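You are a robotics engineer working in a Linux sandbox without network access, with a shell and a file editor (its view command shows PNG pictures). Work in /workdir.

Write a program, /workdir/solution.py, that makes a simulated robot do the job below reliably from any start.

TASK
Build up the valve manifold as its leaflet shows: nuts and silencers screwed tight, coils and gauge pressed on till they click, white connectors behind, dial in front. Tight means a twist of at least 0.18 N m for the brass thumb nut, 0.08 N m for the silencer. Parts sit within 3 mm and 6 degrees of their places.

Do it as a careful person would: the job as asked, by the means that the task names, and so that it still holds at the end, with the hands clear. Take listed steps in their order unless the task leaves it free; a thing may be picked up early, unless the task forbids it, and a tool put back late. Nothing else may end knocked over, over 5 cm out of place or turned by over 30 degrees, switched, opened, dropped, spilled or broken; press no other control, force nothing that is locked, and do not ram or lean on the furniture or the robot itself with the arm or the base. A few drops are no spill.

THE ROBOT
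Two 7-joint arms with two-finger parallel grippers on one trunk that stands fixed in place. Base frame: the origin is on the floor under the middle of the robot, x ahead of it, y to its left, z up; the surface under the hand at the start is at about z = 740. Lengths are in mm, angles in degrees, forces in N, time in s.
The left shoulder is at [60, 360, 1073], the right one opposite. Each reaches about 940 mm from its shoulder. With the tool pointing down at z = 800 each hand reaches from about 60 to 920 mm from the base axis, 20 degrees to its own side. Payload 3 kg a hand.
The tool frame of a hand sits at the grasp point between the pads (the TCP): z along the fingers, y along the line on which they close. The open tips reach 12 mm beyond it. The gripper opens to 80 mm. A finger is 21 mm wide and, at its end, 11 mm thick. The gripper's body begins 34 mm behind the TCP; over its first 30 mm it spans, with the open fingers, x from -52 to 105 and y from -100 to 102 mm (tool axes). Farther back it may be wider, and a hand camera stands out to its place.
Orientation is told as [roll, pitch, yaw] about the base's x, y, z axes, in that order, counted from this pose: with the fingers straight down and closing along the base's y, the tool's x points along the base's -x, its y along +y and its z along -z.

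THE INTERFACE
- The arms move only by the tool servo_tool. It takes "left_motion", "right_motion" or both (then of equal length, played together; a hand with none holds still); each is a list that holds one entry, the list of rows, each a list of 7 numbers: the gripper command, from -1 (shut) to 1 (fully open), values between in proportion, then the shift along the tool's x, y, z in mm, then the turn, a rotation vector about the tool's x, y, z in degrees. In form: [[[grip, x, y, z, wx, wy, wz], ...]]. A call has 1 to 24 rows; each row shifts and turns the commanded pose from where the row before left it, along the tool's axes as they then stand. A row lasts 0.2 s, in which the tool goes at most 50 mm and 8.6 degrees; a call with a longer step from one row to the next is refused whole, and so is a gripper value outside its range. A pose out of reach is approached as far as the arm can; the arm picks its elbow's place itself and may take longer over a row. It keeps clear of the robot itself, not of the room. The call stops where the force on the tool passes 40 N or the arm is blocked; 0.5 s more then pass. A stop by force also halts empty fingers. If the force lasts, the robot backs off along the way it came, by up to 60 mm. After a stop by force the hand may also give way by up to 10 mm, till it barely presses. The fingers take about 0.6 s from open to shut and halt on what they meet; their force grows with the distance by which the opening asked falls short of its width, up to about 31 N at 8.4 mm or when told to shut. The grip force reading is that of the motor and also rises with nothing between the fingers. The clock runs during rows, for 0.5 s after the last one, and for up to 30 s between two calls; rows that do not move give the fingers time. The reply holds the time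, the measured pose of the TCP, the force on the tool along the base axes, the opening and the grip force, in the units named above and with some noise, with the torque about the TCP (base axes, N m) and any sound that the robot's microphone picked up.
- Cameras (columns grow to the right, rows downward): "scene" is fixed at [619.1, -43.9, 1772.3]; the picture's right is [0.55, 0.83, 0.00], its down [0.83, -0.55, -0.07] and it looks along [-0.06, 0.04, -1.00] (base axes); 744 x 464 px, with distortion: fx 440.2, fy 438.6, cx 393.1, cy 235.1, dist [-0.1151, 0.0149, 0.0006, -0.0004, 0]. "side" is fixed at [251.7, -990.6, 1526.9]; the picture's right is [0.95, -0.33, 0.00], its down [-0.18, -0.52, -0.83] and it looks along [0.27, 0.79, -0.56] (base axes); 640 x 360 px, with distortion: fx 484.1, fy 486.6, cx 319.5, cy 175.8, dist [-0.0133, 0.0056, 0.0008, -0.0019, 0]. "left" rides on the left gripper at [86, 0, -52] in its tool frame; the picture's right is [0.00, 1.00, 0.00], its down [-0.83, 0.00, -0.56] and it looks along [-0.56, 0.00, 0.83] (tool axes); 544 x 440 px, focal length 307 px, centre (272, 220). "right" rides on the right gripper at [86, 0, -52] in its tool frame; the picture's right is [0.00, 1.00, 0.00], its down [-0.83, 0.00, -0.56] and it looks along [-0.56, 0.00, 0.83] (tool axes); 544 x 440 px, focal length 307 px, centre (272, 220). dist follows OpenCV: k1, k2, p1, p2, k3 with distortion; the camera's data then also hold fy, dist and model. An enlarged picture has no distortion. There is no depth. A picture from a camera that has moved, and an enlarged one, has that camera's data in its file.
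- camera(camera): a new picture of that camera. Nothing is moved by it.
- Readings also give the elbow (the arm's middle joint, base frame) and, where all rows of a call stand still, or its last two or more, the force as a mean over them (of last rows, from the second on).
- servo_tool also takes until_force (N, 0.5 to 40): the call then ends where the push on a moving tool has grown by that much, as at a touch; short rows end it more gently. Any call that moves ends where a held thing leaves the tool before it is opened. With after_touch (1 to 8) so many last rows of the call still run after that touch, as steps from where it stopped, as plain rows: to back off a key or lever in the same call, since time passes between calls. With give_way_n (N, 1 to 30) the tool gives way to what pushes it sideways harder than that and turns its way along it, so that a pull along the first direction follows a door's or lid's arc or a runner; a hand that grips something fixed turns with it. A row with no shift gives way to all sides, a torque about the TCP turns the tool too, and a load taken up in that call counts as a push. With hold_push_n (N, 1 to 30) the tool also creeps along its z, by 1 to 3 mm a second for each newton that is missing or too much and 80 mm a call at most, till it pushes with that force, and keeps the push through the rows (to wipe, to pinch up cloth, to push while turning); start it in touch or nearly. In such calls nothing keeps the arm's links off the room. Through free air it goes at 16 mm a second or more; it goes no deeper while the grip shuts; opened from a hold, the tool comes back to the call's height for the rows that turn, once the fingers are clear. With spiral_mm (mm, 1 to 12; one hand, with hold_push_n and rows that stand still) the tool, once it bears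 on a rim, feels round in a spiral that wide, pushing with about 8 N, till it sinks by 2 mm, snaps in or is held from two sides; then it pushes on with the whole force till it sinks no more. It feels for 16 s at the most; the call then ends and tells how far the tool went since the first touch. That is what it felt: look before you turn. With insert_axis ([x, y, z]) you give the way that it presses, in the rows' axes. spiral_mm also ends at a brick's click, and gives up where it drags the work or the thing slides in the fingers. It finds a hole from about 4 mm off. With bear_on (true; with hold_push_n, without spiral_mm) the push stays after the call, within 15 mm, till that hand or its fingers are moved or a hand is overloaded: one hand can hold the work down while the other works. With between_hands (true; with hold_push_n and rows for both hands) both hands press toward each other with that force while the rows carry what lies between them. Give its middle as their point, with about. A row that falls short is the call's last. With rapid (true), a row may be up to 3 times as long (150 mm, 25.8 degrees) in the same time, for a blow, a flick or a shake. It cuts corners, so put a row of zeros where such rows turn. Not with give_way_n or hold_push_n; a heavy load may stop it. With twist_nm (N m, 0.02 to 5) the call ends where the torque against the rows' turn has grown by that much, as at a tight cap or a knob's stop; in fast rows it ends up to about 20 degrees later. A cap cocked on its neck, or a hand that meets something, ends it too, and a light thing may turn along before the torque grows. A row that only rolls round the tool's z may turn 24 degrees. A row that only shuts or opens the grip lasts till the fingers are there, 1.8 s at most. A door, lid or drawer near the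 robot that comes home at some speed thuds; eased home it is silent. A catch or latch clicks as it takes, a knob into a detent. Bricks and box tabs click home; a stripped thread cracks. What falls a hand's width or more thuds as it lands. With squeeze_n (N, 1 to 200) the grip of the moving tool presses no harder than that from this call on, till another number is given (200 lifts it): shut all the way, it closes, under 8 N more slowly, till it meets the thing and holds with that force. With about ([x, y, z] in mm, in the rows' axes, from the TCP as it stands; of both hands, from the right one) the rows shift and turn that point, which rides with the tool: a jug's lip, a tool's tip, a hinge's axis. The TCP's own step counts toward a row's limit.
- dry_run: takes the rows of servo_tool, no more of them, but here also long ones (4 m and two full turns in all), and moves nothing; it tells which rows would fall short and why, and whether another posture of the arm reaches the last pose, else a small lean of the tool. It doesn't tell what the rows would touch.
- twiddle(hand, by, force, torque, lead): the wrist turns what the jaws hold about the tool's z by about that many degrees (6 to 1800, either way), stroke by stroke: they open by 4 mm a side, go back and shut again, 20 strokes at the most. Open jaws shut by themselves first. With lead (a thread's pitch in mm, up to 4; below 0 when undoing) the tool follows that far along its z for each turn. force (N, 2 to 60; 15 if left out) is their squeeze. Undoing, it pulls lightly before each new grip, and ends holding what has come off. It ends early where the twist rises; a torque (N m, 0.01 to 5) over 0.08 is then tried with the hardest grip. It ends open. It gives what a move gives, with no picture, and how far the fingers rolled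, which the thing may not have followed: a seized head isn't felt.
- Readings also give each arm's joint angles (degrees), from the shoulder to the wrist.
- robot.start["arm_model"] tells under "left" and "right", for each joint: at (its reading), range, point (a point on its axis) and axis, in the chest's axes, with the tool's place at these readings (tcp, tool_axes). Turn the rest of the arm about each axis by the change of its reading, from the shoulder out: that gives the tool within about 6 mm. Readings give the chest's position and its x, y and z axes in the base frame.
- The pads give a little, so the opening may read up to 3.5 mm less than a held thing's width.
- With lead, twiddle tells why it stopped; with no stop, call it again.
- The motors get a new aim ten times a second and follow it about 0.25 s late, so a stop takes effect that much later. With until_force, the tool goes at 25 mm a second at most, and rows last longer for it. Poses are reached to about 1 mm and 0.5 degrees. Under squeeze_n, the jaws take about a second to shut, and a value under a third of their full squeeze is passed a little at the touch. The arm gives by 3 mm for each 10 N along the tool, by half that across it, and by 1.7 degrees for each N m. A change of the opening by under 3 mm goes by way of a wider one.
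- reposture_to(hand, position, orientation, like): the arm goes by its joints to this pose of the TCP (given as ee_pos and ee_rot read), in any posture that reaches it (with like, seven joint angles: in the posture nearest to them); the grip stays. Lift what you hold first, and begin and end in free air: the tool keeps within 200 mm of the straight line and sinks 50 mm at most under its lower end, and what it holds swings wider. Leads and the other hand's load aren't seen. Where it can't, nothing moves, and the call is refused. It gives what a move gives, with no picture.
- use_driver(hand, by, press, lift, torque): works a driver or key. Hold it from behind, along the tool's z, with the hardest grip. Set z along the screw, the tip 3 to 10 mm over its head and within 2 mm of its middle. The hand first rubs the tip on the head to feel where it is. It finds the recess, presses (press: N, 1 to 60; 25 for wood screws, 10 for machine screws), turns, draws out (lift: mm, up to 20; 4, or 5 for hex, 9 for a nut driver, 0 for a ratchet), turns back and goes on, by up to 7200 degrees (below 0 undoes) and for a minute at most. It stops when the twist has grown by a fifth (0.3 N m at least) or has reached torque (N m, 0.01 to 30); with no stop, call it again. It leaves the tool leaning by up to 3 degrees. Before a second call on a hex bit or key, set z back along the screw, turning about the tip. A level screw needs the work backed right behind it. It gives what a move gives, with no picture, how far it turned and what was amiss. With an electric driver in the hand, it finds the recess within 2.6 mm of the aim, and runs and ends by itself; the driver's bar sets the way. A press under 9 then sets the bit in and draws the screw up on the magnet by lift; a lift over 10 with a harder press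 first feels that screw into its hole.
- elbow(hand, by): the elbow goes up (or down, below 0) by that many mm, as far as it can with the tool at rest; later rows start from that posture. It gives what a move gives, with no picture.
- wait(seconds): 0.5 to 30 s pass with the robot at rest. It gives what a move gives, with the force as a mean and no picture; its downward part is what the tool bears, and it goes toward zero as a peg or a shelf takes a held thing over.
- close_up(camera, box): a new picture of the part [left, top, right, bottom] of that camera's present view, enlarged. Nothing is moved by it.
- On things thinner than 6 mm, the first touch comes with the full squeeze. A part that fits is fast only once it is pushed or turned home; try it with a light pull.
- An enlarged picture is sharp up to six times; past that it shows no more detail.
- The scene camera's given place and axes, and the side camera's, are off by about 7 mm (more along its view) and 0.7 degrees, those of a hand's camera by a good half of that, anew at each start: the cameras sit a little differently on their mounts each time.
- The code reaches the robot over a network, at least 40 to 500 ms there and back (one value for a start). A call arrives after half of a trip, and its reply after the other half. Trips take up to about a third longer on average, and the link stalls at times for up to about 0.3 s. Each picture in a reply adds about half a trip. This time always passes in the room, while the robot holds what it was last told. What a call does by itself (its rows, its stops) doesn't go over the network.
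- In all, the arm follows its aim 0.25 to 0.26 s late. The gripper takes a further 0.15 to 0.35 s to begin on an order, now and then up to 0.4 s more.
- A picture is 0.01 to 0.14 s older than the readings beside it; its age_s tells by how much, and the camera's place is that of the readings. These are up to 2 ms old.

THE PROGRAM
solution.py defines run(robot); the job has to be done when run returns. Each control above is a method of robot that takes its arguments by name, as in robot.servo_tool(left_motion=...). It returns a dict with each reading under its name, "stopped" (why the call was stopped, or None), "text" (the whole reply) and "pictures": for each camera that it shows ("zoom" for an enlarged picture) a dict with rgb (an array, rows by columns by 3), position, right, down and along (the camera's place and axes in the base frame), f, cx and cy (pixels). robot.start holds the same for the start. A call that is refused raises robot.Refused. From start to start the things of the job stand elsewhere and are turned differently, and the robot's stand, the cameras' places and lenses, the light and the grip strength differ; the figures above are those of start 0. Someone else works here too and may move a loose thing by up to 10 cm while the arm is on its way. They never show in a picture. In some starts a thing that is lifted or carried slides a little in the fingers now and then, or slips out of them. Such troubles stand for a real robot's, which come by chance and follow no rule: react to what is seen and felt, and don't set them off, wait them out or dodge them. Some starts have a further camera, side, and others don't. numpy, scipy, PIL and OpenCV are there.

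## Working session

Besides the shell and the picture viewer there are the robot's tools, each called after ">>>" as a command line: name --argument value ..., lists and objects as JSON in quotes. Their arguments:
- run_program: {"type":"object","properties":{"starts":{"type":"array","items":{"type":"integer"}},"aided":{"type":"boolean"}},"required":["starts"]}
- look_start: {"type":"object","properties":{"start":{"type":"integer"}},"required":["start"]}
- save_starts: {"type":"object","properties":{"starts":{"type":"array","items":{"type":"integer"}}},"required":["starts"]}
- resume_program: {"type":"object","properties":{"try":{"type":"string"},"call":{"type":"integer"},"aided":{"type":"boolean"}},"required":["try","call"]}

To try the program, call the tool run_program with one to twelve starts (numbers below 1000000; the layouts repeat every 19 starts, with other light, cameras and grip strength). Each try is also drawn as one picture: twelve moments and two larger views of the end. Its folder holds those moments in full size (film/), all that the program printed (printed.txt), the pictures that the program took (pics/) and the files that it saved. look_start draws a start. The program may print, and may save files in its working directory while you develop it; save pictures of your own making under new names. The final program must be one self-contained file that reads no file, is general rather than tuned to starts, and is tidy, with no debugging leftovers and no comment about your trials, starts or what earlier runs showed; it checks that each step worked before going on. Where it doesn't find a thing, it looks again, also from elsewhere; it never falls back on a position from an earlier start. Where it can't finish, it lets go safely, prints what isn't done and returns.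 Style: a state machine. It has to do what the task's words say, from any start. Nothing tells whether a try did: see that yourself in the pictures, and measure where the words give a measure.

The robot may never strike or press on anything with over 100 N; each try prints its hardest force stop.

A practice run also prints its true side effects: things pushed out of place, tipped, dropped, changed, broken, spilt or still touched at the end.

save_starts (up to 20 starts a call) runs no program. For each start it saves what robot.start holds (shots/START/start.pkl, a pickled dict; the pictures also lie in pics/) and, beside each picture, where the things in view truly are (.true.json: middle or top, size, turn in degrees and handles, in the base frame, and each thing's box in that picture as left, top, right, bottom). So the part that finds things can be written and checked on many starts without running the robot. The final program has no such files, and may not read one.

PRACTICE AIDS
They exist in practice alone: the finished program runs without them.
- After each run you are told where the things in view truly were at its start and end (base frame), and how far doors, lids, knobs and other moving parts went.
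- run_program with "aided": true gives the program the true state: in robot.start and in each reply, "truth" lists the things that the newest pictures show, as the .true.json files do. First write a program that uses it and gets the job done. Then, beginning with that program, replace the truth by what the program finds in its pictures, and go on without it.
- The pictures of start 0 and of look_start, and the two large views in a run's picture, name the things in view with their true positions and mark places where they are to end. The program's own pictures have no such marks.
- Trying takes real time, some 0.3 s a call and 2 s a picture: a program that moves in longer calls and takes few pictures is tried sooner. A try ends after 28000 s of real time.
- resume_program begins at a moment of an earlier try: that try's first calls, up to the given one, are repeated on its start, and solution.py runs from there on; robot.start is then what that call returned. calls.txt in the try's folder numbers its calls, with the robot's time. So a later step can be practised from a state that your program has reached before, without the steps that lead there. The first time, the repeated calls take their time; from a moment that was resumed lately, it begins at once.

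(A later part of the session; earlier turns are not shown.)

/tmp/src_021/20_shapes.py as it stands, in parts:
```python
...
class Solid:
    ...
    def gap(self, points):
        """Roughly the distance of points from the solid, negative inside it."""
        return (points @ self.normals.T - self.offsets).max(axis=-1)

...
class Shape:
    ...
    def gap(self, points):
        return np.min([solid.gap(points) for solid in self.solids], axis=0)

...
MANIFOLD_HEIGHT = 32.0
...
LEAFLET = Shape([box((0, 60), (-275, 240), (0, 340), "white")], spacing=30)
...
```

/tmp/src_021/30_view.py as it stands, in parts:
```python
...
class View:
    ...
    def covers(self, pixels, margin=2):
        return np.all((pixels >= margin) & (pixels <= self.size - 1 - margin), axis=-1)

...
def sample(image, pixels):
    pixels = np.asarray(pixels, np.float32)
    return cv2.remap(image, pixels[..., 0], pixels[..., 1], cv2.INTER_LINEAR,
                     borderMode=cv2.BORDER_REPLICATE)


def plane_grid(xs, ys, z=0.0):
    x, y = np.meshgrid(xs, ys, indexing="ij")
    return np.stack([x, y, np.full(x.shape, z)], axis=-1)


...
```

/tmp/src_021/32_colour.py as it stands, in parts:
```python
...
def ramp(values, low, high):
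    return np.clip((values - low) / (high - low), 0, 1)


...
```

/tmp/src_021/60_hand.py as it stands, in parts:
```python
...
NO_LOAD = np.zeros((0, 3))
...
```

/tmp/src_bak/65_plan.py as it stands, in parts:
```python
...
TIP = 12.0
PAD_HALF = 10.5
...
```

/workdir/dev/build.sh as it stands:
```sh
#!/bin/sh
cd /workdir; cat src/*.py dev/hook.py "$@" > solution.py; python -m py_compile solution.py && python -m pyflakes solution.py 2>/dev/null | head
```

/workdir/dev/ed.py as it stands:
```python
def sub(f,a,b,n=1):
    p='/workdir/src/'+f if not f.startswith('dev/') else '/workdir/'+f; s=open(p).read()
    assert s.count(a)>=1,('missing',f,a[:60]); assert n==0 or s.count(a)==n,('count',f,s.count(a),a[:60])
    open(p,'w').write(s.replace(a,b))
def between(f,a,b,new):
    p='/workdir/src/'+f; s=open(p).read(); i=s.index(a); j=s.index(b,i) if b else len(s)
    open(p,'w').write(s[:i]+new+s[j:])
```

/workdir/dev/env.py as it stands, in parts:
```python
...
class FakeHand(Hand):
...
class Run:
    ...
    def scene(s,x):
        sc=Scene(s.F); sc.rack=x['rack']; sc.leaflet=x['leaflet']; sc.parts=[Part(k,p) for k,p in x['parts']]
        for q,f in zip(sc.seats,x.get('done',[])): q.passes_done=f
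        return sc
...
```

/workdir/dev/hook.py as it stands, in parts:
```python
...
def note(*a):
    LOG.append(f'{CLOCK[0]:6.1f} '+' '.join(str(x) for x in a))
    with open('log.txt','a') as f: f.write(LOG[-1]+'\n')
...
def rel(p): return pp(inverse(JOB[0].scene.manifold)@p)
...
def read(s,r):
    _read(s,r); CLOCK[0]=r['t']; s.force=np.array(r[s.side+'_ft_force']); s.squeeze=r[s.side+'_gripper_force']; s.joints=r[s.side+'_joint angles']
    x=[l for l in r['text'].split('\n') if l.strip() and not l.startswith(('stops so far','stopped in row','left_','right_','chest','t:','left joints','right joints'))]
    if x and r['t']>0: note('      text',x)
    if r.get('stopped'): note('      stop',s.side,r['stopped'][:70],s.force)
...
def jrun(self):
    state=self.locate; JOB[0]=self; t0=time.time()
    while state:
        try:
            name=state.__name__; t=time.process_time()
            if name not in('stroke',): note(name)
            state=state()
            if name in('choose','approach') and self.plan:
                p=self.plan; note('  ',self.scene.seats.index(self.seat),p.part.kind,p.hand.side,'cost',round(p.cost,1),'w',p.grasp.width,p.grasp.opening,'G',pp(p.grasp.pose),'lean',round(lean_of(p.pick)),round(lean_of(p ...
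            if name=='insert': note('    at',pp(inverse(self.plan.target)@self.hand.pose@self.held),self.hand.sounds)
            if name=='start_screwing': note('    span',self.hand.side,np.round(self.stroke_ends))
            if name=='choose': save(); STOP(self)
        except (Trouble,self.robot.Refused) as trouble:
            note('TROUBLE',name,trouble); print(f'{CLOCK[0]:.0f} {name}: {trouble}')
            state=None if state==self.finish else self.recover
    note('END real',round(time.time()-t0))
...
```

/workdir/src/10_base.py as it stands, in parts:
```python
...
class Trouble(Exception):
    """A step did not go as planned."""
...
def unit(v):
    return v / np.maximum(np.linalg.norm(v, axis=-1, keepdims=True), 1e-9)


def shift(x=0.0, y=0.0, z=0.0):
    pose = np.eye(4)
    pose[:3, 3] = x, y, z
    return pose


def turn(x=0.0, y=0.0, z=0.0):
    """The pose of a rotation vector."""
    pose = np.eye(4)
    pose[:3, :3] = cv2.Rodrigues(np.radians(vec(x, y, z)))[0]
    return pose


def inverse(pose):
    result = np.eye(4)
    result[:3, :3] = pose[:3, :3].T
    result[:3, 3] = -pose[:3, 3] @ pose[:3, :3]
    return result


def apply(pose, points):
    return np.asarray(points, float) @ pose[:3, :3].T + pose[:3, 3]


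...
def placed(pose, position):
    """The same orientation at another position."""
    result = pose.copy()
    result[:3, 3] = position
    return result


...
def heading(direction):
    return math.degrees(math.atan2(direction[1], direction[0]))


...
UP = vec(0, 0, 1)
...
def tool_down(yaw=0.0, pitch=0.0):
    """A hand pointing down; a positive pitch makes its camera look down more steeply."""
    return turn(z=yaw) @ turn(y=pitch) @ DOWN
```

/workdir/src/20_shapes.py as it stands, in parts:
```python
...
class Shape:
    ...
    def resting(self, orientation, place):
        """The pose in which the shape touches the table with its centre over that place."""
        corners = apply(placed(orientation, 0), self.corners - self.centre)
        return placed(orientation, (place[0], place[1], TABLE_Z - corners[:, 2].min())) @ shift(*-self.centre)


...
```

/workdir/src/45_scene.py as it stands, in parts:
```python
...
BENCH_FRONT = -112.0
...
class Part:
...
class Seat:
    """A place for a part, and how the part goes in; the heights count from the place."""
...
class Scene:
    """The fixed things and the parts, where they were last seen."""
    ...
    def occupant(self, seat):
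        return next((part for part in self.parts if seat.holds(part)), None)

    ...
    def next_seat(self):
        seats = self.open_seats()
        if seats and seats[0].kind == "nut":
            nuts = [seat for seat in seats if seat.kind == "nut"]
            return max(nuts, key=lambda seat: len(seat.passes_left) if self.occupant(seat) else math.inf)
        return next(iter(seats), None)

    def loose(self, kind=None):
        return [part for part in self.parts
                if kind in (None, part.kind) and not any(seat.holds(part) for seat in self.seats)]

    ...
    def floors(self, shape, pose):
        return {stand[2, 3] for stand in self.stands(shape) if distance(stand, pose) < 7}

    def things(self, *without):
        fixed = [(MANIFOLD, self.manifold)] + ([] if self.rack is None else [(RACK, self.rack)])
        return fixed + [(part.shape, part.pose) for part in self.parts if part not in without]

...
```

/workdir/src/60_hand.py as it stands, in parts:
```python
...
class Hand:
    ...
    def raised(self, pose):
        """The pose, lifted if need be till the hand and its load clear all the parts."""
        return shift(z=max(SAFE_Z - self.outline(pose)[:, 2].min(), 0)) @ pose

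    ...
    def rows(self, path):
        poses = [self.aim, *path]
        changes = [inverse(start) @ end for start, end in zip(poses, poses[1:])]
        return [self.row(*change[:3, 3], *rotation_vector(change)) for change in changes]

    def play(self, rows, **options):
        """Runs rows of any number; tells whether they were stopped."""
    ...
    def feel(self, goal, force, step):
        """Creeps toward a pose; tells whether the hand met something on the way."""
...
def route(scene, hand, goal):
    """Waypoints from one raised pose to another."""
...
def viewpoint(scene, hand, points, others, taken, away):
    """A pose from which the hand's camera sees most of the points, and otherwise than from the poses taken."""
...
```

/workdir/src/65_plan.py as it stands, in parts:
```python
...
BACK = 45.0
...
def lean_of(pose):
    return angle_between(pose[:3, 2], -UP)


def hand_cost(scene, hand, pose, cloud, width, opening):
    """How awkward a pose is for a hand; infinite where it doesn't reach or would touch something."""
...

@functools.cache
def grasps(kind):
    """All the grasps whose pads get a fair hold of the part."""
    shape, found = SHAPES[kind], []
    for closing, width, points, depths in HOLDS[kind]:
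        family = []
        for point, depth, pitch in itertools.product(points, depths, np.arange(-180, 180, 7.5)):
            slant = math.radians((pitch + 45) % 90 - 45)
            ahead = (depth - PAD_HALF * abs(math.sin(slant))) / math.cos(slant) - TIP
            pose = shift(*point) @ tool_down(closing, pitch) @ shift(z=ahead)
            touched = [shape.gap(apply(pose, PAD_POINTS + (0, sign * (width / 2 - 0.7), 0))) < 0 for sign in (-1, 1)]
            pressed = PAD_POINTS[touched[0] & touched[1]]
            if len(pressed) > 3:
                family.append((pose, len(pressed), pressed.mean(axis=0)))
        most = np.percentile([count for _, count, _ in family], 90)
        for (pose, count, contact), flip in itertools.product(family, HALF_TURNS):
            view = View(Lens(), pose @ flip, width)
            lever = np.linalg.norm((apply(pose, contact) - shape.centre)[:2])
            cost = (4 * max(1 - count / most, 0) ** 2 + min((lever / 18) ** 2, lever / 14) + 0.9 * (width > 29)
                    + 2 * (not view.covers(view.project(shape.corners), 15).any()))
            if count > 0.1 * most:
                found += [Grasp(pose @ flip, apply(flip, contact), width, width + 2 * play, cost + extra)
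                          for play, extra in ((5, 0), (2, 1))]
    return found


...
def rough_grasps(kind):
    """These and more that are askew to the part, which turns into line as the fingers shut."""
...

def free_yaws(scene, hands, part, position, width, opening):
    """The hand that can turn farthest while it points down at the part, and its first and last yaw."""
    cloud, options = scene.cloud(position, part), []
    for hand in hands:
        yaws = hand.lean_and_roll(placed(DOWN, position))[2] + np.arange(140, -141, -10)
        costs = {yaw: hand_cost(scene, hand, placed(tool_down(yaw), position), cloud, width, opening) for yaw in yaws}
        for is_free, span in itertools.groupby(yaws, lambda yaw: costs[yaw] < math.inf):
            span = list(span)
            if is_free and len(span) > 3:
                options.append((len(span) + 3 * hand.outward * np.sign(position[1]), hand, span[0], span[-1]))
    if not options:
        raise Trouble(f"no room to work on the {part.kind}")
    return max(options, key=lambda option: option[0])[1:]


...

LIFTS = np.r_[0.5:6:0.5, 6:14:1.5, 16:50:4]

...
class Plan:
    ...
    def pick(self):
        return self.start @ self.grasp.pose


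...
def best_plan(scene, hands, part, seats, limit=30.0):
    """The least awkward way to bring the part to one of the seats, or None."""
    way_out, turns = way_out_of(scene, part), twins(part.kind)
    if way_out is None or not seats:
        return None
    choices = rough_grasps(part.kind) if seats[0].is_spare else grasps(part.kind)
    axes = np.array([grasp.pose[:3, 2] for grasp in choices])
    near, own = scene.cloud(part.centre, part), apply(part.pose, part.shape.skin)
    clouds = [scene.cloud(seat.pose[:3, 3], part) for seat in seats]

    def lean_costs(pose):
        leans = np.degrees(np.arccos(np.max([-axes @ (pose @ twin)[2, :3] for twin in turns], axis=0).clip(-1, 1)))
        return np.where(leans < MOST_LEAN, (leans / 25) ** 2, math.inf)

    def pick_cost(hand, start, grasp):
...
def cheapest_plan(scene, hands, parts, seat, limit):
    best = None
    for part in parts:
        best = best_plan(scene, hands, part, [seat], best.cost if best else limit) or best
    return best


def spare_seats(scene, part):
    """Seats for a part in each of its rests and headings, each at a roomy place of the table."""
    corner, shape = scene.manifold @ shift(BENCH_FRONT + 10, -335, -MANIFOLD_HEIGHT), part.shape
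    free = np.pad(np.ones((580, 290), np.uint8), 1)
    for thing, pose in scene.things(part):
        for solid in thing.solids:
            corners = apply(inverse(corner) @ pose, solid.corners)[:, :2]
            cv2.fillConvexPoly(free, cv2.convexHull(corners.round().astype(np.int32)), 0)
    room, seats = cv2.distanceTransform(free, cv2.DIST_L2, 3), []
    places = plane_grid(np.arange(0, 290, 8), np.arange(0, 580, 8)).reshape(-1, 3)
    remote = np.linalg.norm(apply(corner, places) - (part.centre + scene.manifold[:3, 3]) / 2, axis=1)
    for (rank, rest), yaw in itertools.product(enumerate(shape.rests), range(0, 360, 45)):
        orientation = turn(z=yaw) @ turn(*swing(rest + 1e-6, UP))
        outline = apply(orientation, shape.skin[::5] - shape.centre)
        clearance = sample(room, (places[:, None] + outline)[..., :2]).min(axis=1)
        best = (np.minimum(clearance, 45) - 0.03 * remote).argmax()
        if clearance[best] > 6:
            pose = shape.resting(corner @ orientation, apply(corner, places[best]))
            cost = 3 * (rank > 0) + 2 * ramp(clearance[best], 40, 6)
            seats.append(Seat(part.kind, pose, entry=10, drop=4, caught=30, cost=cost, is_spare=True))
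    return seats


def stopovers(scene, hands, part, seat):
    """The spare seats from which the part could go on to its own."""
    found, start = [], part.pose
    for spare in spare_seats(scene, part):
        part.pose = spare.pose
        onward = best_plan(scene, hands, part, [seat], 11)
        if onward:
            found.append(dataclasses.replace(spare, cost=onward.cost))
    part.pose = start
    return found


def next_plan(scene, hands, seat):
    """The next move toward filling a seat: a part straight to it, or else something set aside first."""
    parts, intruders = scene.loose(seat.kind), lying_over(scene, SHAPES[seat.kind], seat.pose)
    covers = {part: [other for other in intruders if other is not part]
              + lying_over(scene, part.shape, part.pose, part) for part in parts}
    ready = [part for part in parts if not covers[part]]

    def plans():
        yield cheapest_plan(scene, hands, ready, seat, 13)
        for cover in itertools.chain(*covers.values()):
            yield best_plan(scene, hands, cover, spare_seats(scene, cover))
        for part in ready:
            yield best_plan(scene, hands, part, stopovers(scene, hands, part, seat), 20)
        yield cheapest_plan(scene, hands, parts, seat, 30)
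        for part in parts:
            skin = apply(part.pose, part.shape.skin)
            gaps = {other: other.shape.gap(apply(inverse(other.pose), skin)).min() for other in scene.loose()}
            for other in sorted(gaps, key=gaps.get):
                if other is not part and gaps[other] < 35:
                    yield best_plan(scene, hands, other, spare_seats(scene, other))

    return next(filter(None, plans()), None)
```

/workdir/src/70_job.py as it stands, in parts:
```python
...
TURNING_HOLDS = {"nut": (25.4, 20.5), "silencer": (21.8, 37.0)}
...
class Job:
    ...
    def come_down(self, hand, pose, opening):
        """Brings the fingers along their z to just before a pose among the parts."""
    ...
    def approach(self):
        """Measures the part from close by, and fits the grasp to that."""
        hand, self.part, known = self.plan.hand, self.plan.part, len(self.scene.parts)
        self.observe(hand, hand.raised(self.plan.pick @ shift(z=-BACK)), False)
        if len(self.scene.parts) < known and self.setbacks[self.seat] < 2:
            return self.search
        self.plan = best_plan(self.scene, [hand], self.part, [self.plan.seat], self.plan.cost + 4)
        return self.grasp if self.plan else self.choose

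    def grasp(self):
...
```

View /tmp/a.png

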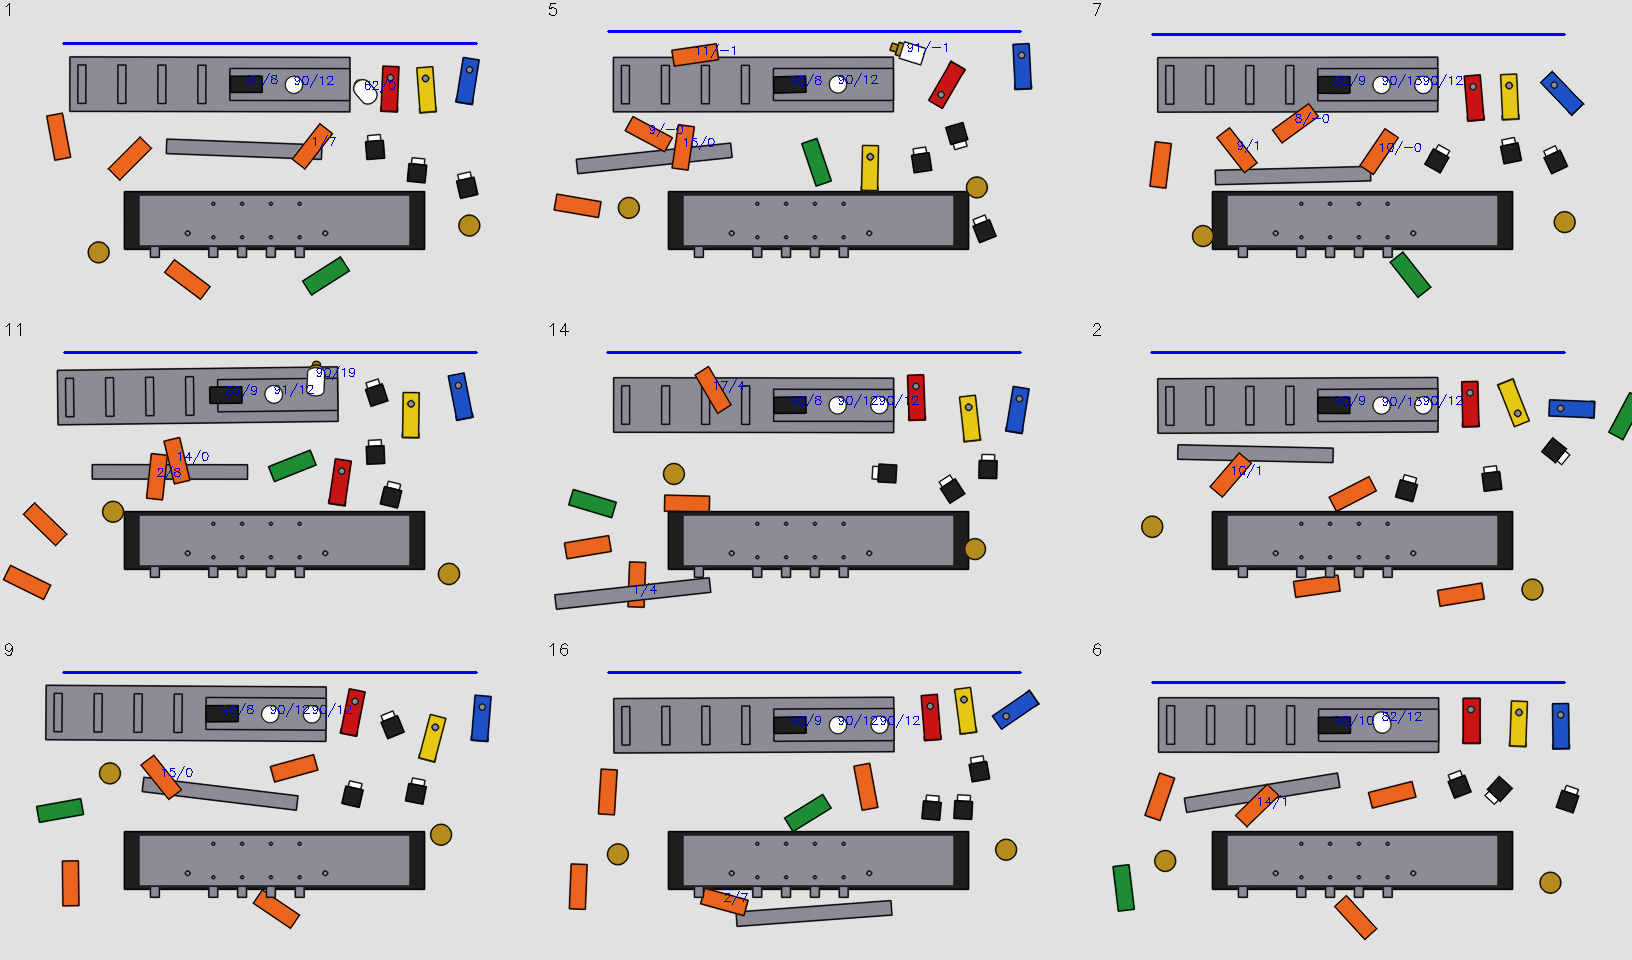

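```bash
cd /workdir; python - <<'E'
exec(open('/workdir/dev/ed.py').read())
between('65_plan.py','@functools.cache\ndef rough_grasps','def free_yaws','')
sub('65_plan.py','    choices = rough_grasps(part.kind) if seats[0].is_spare else grasps(part.kind)\n','    choices = grasps(part.kind)\n')
between('65_plan.py','def spare_seats','    for (rank, rest)','''def elbow_room(scene, part):
    """A function that tells how far points are from the other things, seen from above."""
    corner = scene.manifold @ shift(BENCH_FRONT - 10, -345, -MANIFOLD_HEIGHT)
    free = np.pad(np.ones((640, 380), np.uint8), 1)
    outlines = [apply(pose, solid.corners) for thing, pose in scene.things(part) for solid in thing.solids]
    for outline in outlines + [apply(scene.leaflet, LEAFLET.corners)]:
        corners = apply(inverse(corner), outline)[:, :2]
        cv2.fillConvexPoly(free, cv2.convexHull(corners.round().astype(np.int32)), 0)
    room = cv2.distanceTransform(free, cv2.DIST_L2, 3)
    return lambda points: sample(room, apply(inverse(corner), points)[..., :2])


def spare_seats(scene, part):
    """Seats for a part in each of its rests and headings, each at a roomy place of the table."""
    shape, room, seats = part.shape, elbow_room(scene, part), []
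    places = apply(scene.manifold, plane_grid(np.arange(-70, 150, 8), np.arange(-290, 250, 8)).reshape(-1, 3))
    remote = np.linalg.norm(places - (part.centre + scene.manifold[:3, 3]) / 2, axis=1)
''')
between('65_plan.py','        clearance = sample(room','def stopovers','''        clearance = room(places[:, None] + outline).min(axis=1)
        best = (np.minimum(clearance, 45) - 0.03 * remote).argmax()
        if clearance[best] > 6:
            cost = 3 * (rank > 0) + 2 * ramp(clearance[best], 40, 6)
            pose = shape.resting(orientation, places[best])
            seats.append(Seat(part.kind, pose, entry=10, drop=4, caught=30, cost=cost, is_spare=True))
    return seats


def onward_cost(scene, hands, part, pose, seat):
    """How awkward it would be to take the part from that pose to its seat."""
    start, part.pose = part.pose, pose
    plan = best_plan(scene, hands, part, [seat], 11)
    part.pose = start
    return plan.cost if plan else math.inf


''')
between('65_plan.py','def stopovers','def next_plan','''def stopovers(scene, hands, part, seat):
    """The spare seats from which the part could go on to its own."""
    costs = [(spare, onward_cost(scene, hands, part, spare.pose, seat)) for spare in spare_seats(scene, part)]
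    return [dataclasses.replace(spare, cost=cost) for spare, cost in costs if cost < math.inf]


@dataclasses.dataclass
class Slide:
    """Which hand sets its shut fingertips where on a flat part, and which way it draws them."""

    hand: Hand
    part: Part
    pick: np.ndarray
    way: np.ndarray


def fingertip_poses(scene, hands, part):
    """The hands and poses, least awkward first, that put shut fingertips on a flat part."""
    size, cloud, found = np.ptp(part.shape.corners, axis=0), scene.cloud(part.centre, part), []
    shares = plane_grid(*[np.linspace(-0.3, 0.3, 3) if side < 30 else np.linspace(-0.4, 0.4, 5) for side in size[:2]])
    for share, yaw, pitch in itertools.product(shares.reshape(-1, 3), range(0, 360, 30), (0, -12, 12, -25, 25)):
        point = apply(part.pose, part.shape.centre + share * size) + UP * size[2] / 2
        pose = placed(tool_down(yaw, pitch), point) @ shift(np.sign(pitch) * PAD_HALF, 0, -TIP)
        found += [(hand_cost(scene, hand, pose, cloud, 0, 0) + 4 * np.linalg.norm(share), hand, pose) for hand in hands]
    return [(hand, pose) for cost, hand, pose in sorted(found, key=lambda option: option[0]) if cost < 15]


def free_ways(scene, part):
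    """Level ways, roomiest end first, along which the part can slide to where it lies flat on the table."""
    skin, room, found = apply(part.pose, part.shape.skin[::2]), elbow_room(scene, part), []
    skin = skin[scene.gaps(skin + UP, part) > 0] + UP
    for angle in range(0, 360, 15):
        direction = apply(turn(z=angle), (1, 0, 0))
        for length in range(5, 150, 5):
            way = length * direction
            x, y, _ = apply(inverse(scene.manifold), part.centre + way)
            if x < BENCH_FRONT + 32 or abs(y) > 310 or scene.gaps(skin + way, part).min() < 0:
                break
            clearance = room((skin + way)[None]).min()
            if length >= 15 and clearance > 1:
                found.append((min(clearance, 25) - length / 6, way))
    return [way for _, way in sorted(found, key=lambda option: -option[0])]


def best_slide(scene, hands, part, seat=None, ways=None):
    """How to slide a flat part to a roomier place, from which it could go on to the seat; or None."""
    if part.kind not in SLIP or scene.floors(part.shape, part.pose):
        return None
    poses, options = fingertip_poses(scene, hands, part)[:60], []
    for way in free_ways(scene, part) if ways is None else ways:
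        if len(options) >= (8 if seat else 1) or not poses:
            break
        if any(np.linalg.norm(way - other) < 16 for _, other, _ in options):
            continue
        stroke = unit(way) * min(np.linalg.norm(way) * SLIP[part.kind], 60)
        cloud = scene.cloud(part.centre + stroke / 2, part)
        for hand, pose in poses:
            if all(hand_cost(scene, hand, shift(*share * stroke) @ pose, cloud, 0, 0) < 15 for share in (1, 0.67, 0.33)):
                flat = part.shape.resting(turn(z=heading(part.pose[:3, 0])), part.centre + way)
                cost = min(onward_cost(scene, hands, part, flat, seat), 15) if seat else 0
                options.append((cost + np.linalg.norm(way) / 20 + len(options) / 4, way, Slide(hand, part, pose, stroke)))
                break
    return min(options, key=lambda option: option[0])[2] if options else None


''')
sub('65_plan.py','''LIFTS = np.r_''','''# For the parts that can be slid, how far the fingertips go for each mm that the part follows.
SLIP = {"gasket": 1.4, "bar": 1.0}
LIFTS = np.r_''')
between('65_plan.py','    def plans():',None,'''    def asides(part):
        yield best_plan(scene, hands, part, spare_seats(scene, part))
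        yield best_slide(scene, hands, part)

    def plans():
        yield cheapest_plan(scene, hands, ready, seat, 11)
        for cover in itertools.chain(*covers.values()):
            yield from asides(cover)
        for part in ready:
            yield best_slide(scene, hands, part, seat)
        yield cheapest_plan(scene, hands, ready, seat, 15)
        for part in ready:
            yield best_plan(scene, hands, part, stopovers(scene, hands, part, seat), 20)
        yield cheapest_plan(scene, hands, parts, seat, 30)
        for part in parts:
            skin = apply(part.pose, part.shape.skin)
            gaps = {other: other.shape.gap(apply(inverse(other.pose), skin)).min() for other in scene.loose()}
            for other in sorted(gaps, key=gaps.get):
                if other is not part and gaps[other] < 35:
                    yield from asides(other)

    return next(filter(None, plans()), None)


''')
between('70_job.py','        self.plan = best_plan(self.scene, [hand]','    def grasp','''        if isinstance(self.plan, Slide):
            self.plan = best_slide(self.scene, [hand], self.part, ways=[self.plan.way / SLIP[self.part.kind]])
            return self.slide if self.plan else self.choose
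        self.plan = best_plan(self.scene, [hand], self.part, [self.plan.seat], self.plan.cost + 4)
        return self.grasp if self.plan else self.choose

    def slide(self):
        """Draws a flat part along the table with the shut fingertips."""
        plan, hand = self.plan, self.plan.hand
        self.come_down(hand, plan.pick, 0)
        if not hand.feel(shift(z=-6) @ plan.pick, 4, 1.5):
            raise Trouble(f"the fingertips missed the {plan.part.kind}")
        hand.play(hand.rows([shift(z=-1.6) @ hand.aim]))
        hand.feel(shift(*plan.way) @ hand.aim, 10, 3)
        self.focus = plan.part.centre + plan.way / 2
        plan.part.pose = shift(*(hand.pose - plan.pick)[:2, 3] / SLIP[plan.part.kind]) @ plan.part.pose
        return self.search

''')
sub('dev/hook.py',"            if name in('choose','approach') and self.plan:\n","            if name in('choose','approach') and isinstance(self.plan,Slide): p=self.plan; note('   SLIDE',p.part.kind,p.hand.side,rel(p.pick),'way',p.way,'cpu',round(time.process_time()-t,1))\n            elif name in('choose','approach') and self.plan:\n")
E
cat > dev/t_plan.py <<'E'
exec(open('/workdir/dev/env.py').read()); exec(open('/workdir/dev/top.py').read())
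H=[FakeHand('right'),FakeHand('left')]
def load(name):
    if name.isdigit():
        d=pickle.load(open(f'/workdir/runs/008_start{name}/data.pkl','rb')); sc=Scene(d['frame'])
        sc.leaflet,sc.rack,P=pickle.load(open(f'/tmp/scene{name}.pkl','rb')); sc.parts=[Part(*p) for p in P]; return sc
    R=Run(name); s=[s for s in R.snaps if s['tag']=='stock']; return R.scene(s[min(1,len(s)-1)] if name>'025' else s[0])
for st in sys.argv[1:]:
    sc=load(st); F=sc.manifold; out=[]; T=time.time()
    for i in range(40):
        seat=sc.next_seat()
        if not seat: break
        t0=time.time()
        if sc.occupant(seat):
            if seat.torque: w,h=TURNING_HOLDS[seat.kind]; x=free_yaws(sc,H,sc.occupant(seat),apply(seat.pose,(0,0,h)),w,w+6); out.append(f'[{round(x[1]-x[2])}]') if x[1]-x[2]<270 else 0
            seat.passes_done+=1; continue
        if not sc.loose(seat.kind): out.append('MISSING '+seat.kind); sc.parts.append(Part(seat.kind,seat.pose.copy())); continue
        p=next_plan(sc,H,seat)
        if not p: out.append('NO PLAN '+seat.kind); sc.loose(seat.kind)[0].pose=seat.pose.copy(); continue
        t1=time.time(); h=p.hand; B=h.raised(p.pick@shift(z=-BACK)); A=viewpoint(sc,h,apply(p.part.pose,p.part.shape.skin[::7]),sc.things(p.part),[B],200)
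        h.aim=h.park; route(sc,h,A); h.aim=A; route(sc,h,B)
        if isinstance(p,Slide):
            w=p.way/SLIP[p.part.kind]; out.append(f'SLIDE {p.part.kind} {w[:2].round()} lean {lean_of(p.pick):.0f} ({t1-t0:.0f}s)'); fl=p.part.shape.resting(turn(z=heading(p.part.pose[:3,0])),p.part.centre+w)
            p.part.pose=fl if sc.gaps(apply(fl,p.part.shape.skin),p.part).min()>0 else shift(*w)@p.part.pose; continue
        h.load=apply(inverse(p.grasp.pose),p.part.shape.corners); h.aim=h.raised(p.pick); route(sc,h,h.raised(p.target@p.grasp.pose)); h.load=NO_LOAD
        if p.cost>5 or p.seat is not seat: out.append(f"{'' if p.seat is seat else 'ASIDE '}{p.part.kind} {p.cost:.1f} w{p.grasp.width:.0f}/{p.grasp.opening:.0f} lean {lean_of(p.pick):.0f},{lean_of(p.target@p.grasp.pose):.0f} ({t1-t0:.0f}s)")
        p.part.pose=p.target
    print(st,f'{time.time()-T:.0f}s:',' | '.join(out),flush=True)
E
export OMP_NUM_THREADS=1 OPENBLAS_NUM_THREADS=1; (timeout 550 python dev/t_plan.py 5 7 1 11 021_start6 > /tmp/p1.txt 2>&1 &  timeout 550 python dev/t_plan.py 14 021_start9 021_start16 021_start2 021_start3 > /tmp/p2.txt 2>&1; wait); cat /tmp/p1.txt /tmp/p2.txt
```

```text
14 139s: ASIDE bar 2.7 w18/28 lean 8,7 (6s) | SLIDE gasket [-43.   0.] lean 25 (25s) | red valve 8.5 w20/30 lean 30,30 (7s) | ASIDE silencer 9.9 w22/32 lean 38,52 (43s) | NO PLAN gauge | [110] | silencer 7.4 w22/32 lean 45,45 (1s)
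021_start9 108s: SLIDE gasket [-17.  10.] lean 0 (42s) | red valve 9.1 w20/30 lean 30,30 (6s) | bar 6.0 w18/28 lean 8,7 (9s) | [110]
021_start16 199s: SLIDE gasket [-21.  37.] lean 25 (24s) | ASIDE blue valve 5.3 w56/66 lean 15,15 (51s) | block 9.8 w56/66 lean 30,30 (17s) | red valve 8.0 w20/30 lean 30,30 (5s) | SLIDE bar [-13. -48.] lean 12 (68s) | bar 5.9 w18/28 lean 7,7 (4s) | [120]
```

```bash
cd /workdir; wc -l src/*.py dev/*.py; ls; cat dev/build.sh; cat dev/hook.py
```

```text
   104 src/10_base.py
   205 src/20_shapes.py
    83 src/30_view.py
    35 src/32_colour.py
    80 src/35_calib.py
   204 src/40_fit.py
   164 src/45_scene.py
   187 src/50_find.py
   218 src/60_hand.py
   359 src/65_plan.py
   420 src/70_job.py
    34 dev/ba.py
    41 dev/ba2.py
    58 dev/base0.py
    19 dev/e1.py
    32 dev/e2.py
    40 dev/e3.py
    28 dev/e4.py
    43 dev/e5.py
    16 dev/e6.py
     7 dev/ed.py
    50 dev/env.py
    10 dev/fake.py
    98 dev/hook.py
    69 dev/m0.py
    26 dev/m1.py
    36 dev/m2.py
    12 dev/m3.py
    61 dev/m4.py
    10 dev/m5.py
    89 dev/m6.py
    18 dev/meas1.py
    19 dev/meas2.py
    15 dev/mont.py
    14 dev/rect.py
    12 dev/showv.py
    18 dev/t_cal.py
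    12 dev/t_dim.py
    18 dev/t_find.py
     9 dev/t_g.py
    28 dev/t_plan.py
    44 dev/t_shape.py
    14 dev/top.py
    19 dev/util.py
    12 dev/v.py
    42 dev/x1.py
    31 dev/x2.py
  3163 total
__pycache__
dev
pics
runs
shots
solution.py
src
start0
truth.py
#!/bin/sh
cd /workdir; cat src/*.py dev/hook.py "$@" > solution.py; python -m py_compile solution.py && python -m pyflakes solution.py 2>/dev/null | head


# ---- development hook
import pickle, time, traceback
np.set_printoptions(precision=2, suppress=True, linewidth=200)
LOG=[]; VIEWS=[]; SNAPS=[]; CLOCK=[0.0]; JOB=[None]; TRUTH=[None]
def note(*a):
    LOG.append(f'{CLOCK[0]:6.1f} '+' '.join(str(x) for x in a))
    with open('log.txt','a') as f: f.write(LOG[-1]+'\n')
def pp(p): return f'{p[:3,3]} r{rotation_vector(p).round(1)}'
def rel(p): return pp(inverse(JOB[0].scene.manifold)@p)
_read=Hand.read
def read(s,r):
    _read(s,r); CLOCK[0]=r['t']; s.force=np.array(r[s.side+'_ft_force']); s.squeeze=r[s.side+'_gripper_force']; s.joints=r[s.side+'_joint angles']
    x=[l for l in r['text'].split('\n') if l.strip() and not l.startswith(('stops so far','stopped in row','left_','right_','chest','t:','left joints','right joints'))]
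    if x and r['t']>0: note('      text',x)
    if r.get('stopped'): note('      stop',s.side,r['stopped'][:70],s.force)
Hand.read=read
_look=Hand.look
def look(s,*a):
    v=_look(s,*a); v.n=len(VIEWS)
    VIEWS.append(dict(side=s.side,tool=v.tool,opening=v.opening,focal=v.focal,size=v.size,centre=v.centre,jpg=cv2.imencode('.jpg',v.rgb[:,:,::-1],[1,96,cv2.IMWRITE_JPEG_SAMPLING_FACTOR,cv2.IMWRITE_JPEG_SAMPLING_FACTOR_444])[1],t=CLOCK[0],truth=TRUTH[0],drift=v.tool[:3,3]-s.pose[:3,3]))
    return v
Hand.look=look
def wrap(cls,name,after):
    f=getattr(cls,name)
    def g(s,*a,**k):
        r=f(s,*a,**k); after(s,r,*a,**k); return r
    setattr(cls,name,g)
def after_feel(s,r,goal,force,step):
    if r or force in(3,CLICK_FORCE) or force>25 or step==1.5: note('    feel',force,r,'miss',s.pose[:3,3]-goal[:3,3],'F',s.force,'w',s.opening)
wrap(Hand,'feel',after_feel)
wrap(Hand,'set_grip',lambda s,r,o,**k: note('    grip',round(o,1),k,'->',s.opening,s.squeeze,s.force) if o==0 else 0)
wrap(Hand,'rub',lambda s,r,o,p: note('    rub',np.round(o[0][:2],1),rel(s.pose if JOB[0].held is None else s.pose@JOB[0].held),s.force))
wrap(Hand,'mean_torque',lambda s,r: note('    torque',round(r,3)))
wrap(Hand,'roll',lambda s,r,a,**k: note('    roll',round(a,1),r,'yaw',round(s.lean_and_roll(s.pose)[1],1),'T',s.torque,s.force) if a>0 else 0)
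def snap(tag,views,**k):
    sc=JOB[0].scene; SNAPS.append(dict(tag=tag,t=CLOCK[0],views=[v.n for v in views],parts=[(p.kind,p.pose.copy()) for p in sc.parts],rack=sc.rack,leaflet=sc.leaflet,done=[q.passes_done for q in sc.seats],**k))
_review=review
def review(scene,views,subject=None):
    before={p:p.pose for p in scene.parts}; snap('review',views,subject=None if subject is None else scene.parts.index(subject)); t=time.process_time()
    _review(scene,views,subject)
    for p,q in before.items():
        if p is subject or p not in scene.parts or distance(p.pose,q)>1.5 or twist(p.pose,q)>5:
            note('   ','SUBJ' if p is subject else 'also',p.kind,'GONE' if p not in scene.parts else '',rel(p.pose),'d',apply(p.pose,p.shape.centre)-apply(q,p.shape.centre),round(twist(p.pose,q),1),'a',round(Fit(p.shape,p.pose,views,scene.things(p)).agreement,2),'v',[v.n for v in views])
    snap('reviewed',views,subject=None if subject is None else (subject.kind,subject.pose))
_stock=take_stock
def take_stock(scene,views):
    before=list(scene.parts); t=time.process_time(); _stock(scene,views); snap('stock',views)
    for p in scene.parts:
        if p not in before: note('    found',p.kind,p.centre.round(1),'tilt',round(angle_between(p.pose[:3,2],UP)),'yaw',round(heading(p.pose[:3,0])))
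    note('    stock',len(scene.parts),'rack',scene.rack is not None,'leaflet',rel(scene.leaflet),'cpu',round(time.process_time()-t),'v',[v.n for v in views])
_held=fit_held
def fit_held(shape,pose,view,contact):
    r=_held(shape,pose,view,contact); snap('held',[view],kind=JOB[0].part.kind,before=pose,after=r.pose,contact=contact)
    note('    held d',apply(r.pose,shape.centre)-apply(pose,shape.centre),'r',rotation_vector(r.pose@inverse(pose)).round(1),'a',round(r.agreement,2),'v',view.n); return r
_adjust=adjust
def adjust(s,f):
    r=_adjust(s,f); note('    adjust',len(s),pp(r[0]),round(r[1],3)); return r
_match=match_manifold
def match_manifold(v,f,reach,y):
    r=_match(v,f,reach,y)
    if reach[0]>50: note('    match',round(float(r[0]),2))
    return r
class Spy:
    def __init__(s,r): s.r=r; s.start=r.start; s.Refused=r.Refused
    def __getattr__(s,a):
        def f(**k):
            r=getattr(s.r,a)(**k)
            if 'truth' in r: TRUTH[0]=r['truth']
            if a=='dry_run' and 'short' in r['text']: note('      dry',r['text'][:300])
            return r
        return f
def save():
    j=JOB[0]; pickle.dump(dict(frame=j.scene.manifold,mounts={h.side:h.lens.mount for h in j.hands},gains={h.side:h.lens.gain for h in j.hands},shoulders={h.side:h.shoulder for h in j.hands},views=VIEWS,snaps=SNAPS),open('data.pkl','wb'))
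def jrun(self):
    state=self.locate; JOB[0]=self; t0=time.time()
    while state:
        try:
            name=state.__name__; t=time.process_time()
            if name not in('stroke',): note(name)
            state=state()
            if name in('choose','approach') and isinstance(self.plan,Slide): p=self.plan; note('   SLIDE',p.part.kind,p.hand.side,rel(p.pick),'way',p.way,'cpu',round(time.process_time()-t,1))
            elif name in('choose','approach') and self.plan:
                p=self.plan; note('  ',self.scene.seats.index(self.seat),p.part.kind,p.hand.side,'cost',round(p.cost,1),'w',p.grasp.width,p.grasp.opening,'G',pp(p.grasp.pose),'lean',round(lean_of(p.pick)),round(lean_of(p.target@p.grasp.pose)),'' if p.seat is self.seat else 'ASIDE '+rel(p.seat.pose),'out',p.way_out if p.way_out.any() else '','cpu',round(time.process_time()-t,1))
            if name=='insert': note('    at',pp(inverse(self.plan.target)@self.hand.pose@self.held),self.hand.sounds)
            if name=='start_screwing': note('    span',self.hand.side,np.round(self.stroke_ends))
            if name=='choose': save(); STOP(self)
        except (Trouble,self.robot.Refused) as trouble:
            note('TROUBLE',name,trouble); print(f'{CLOCK[0]:.0f} {name}: {trouble}')
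            state=None if state==self.finish else self.recover
    note('END real',round(time.time()-t0))
Job.run=jrun
def STOP(job): pass
def run(robot):
    try: Job(Spy(robot)).run()
    except Exception: note('CRASH',traceback.format_exc()); print(traceback.format_exc()[-600:])
    finally: save()
```

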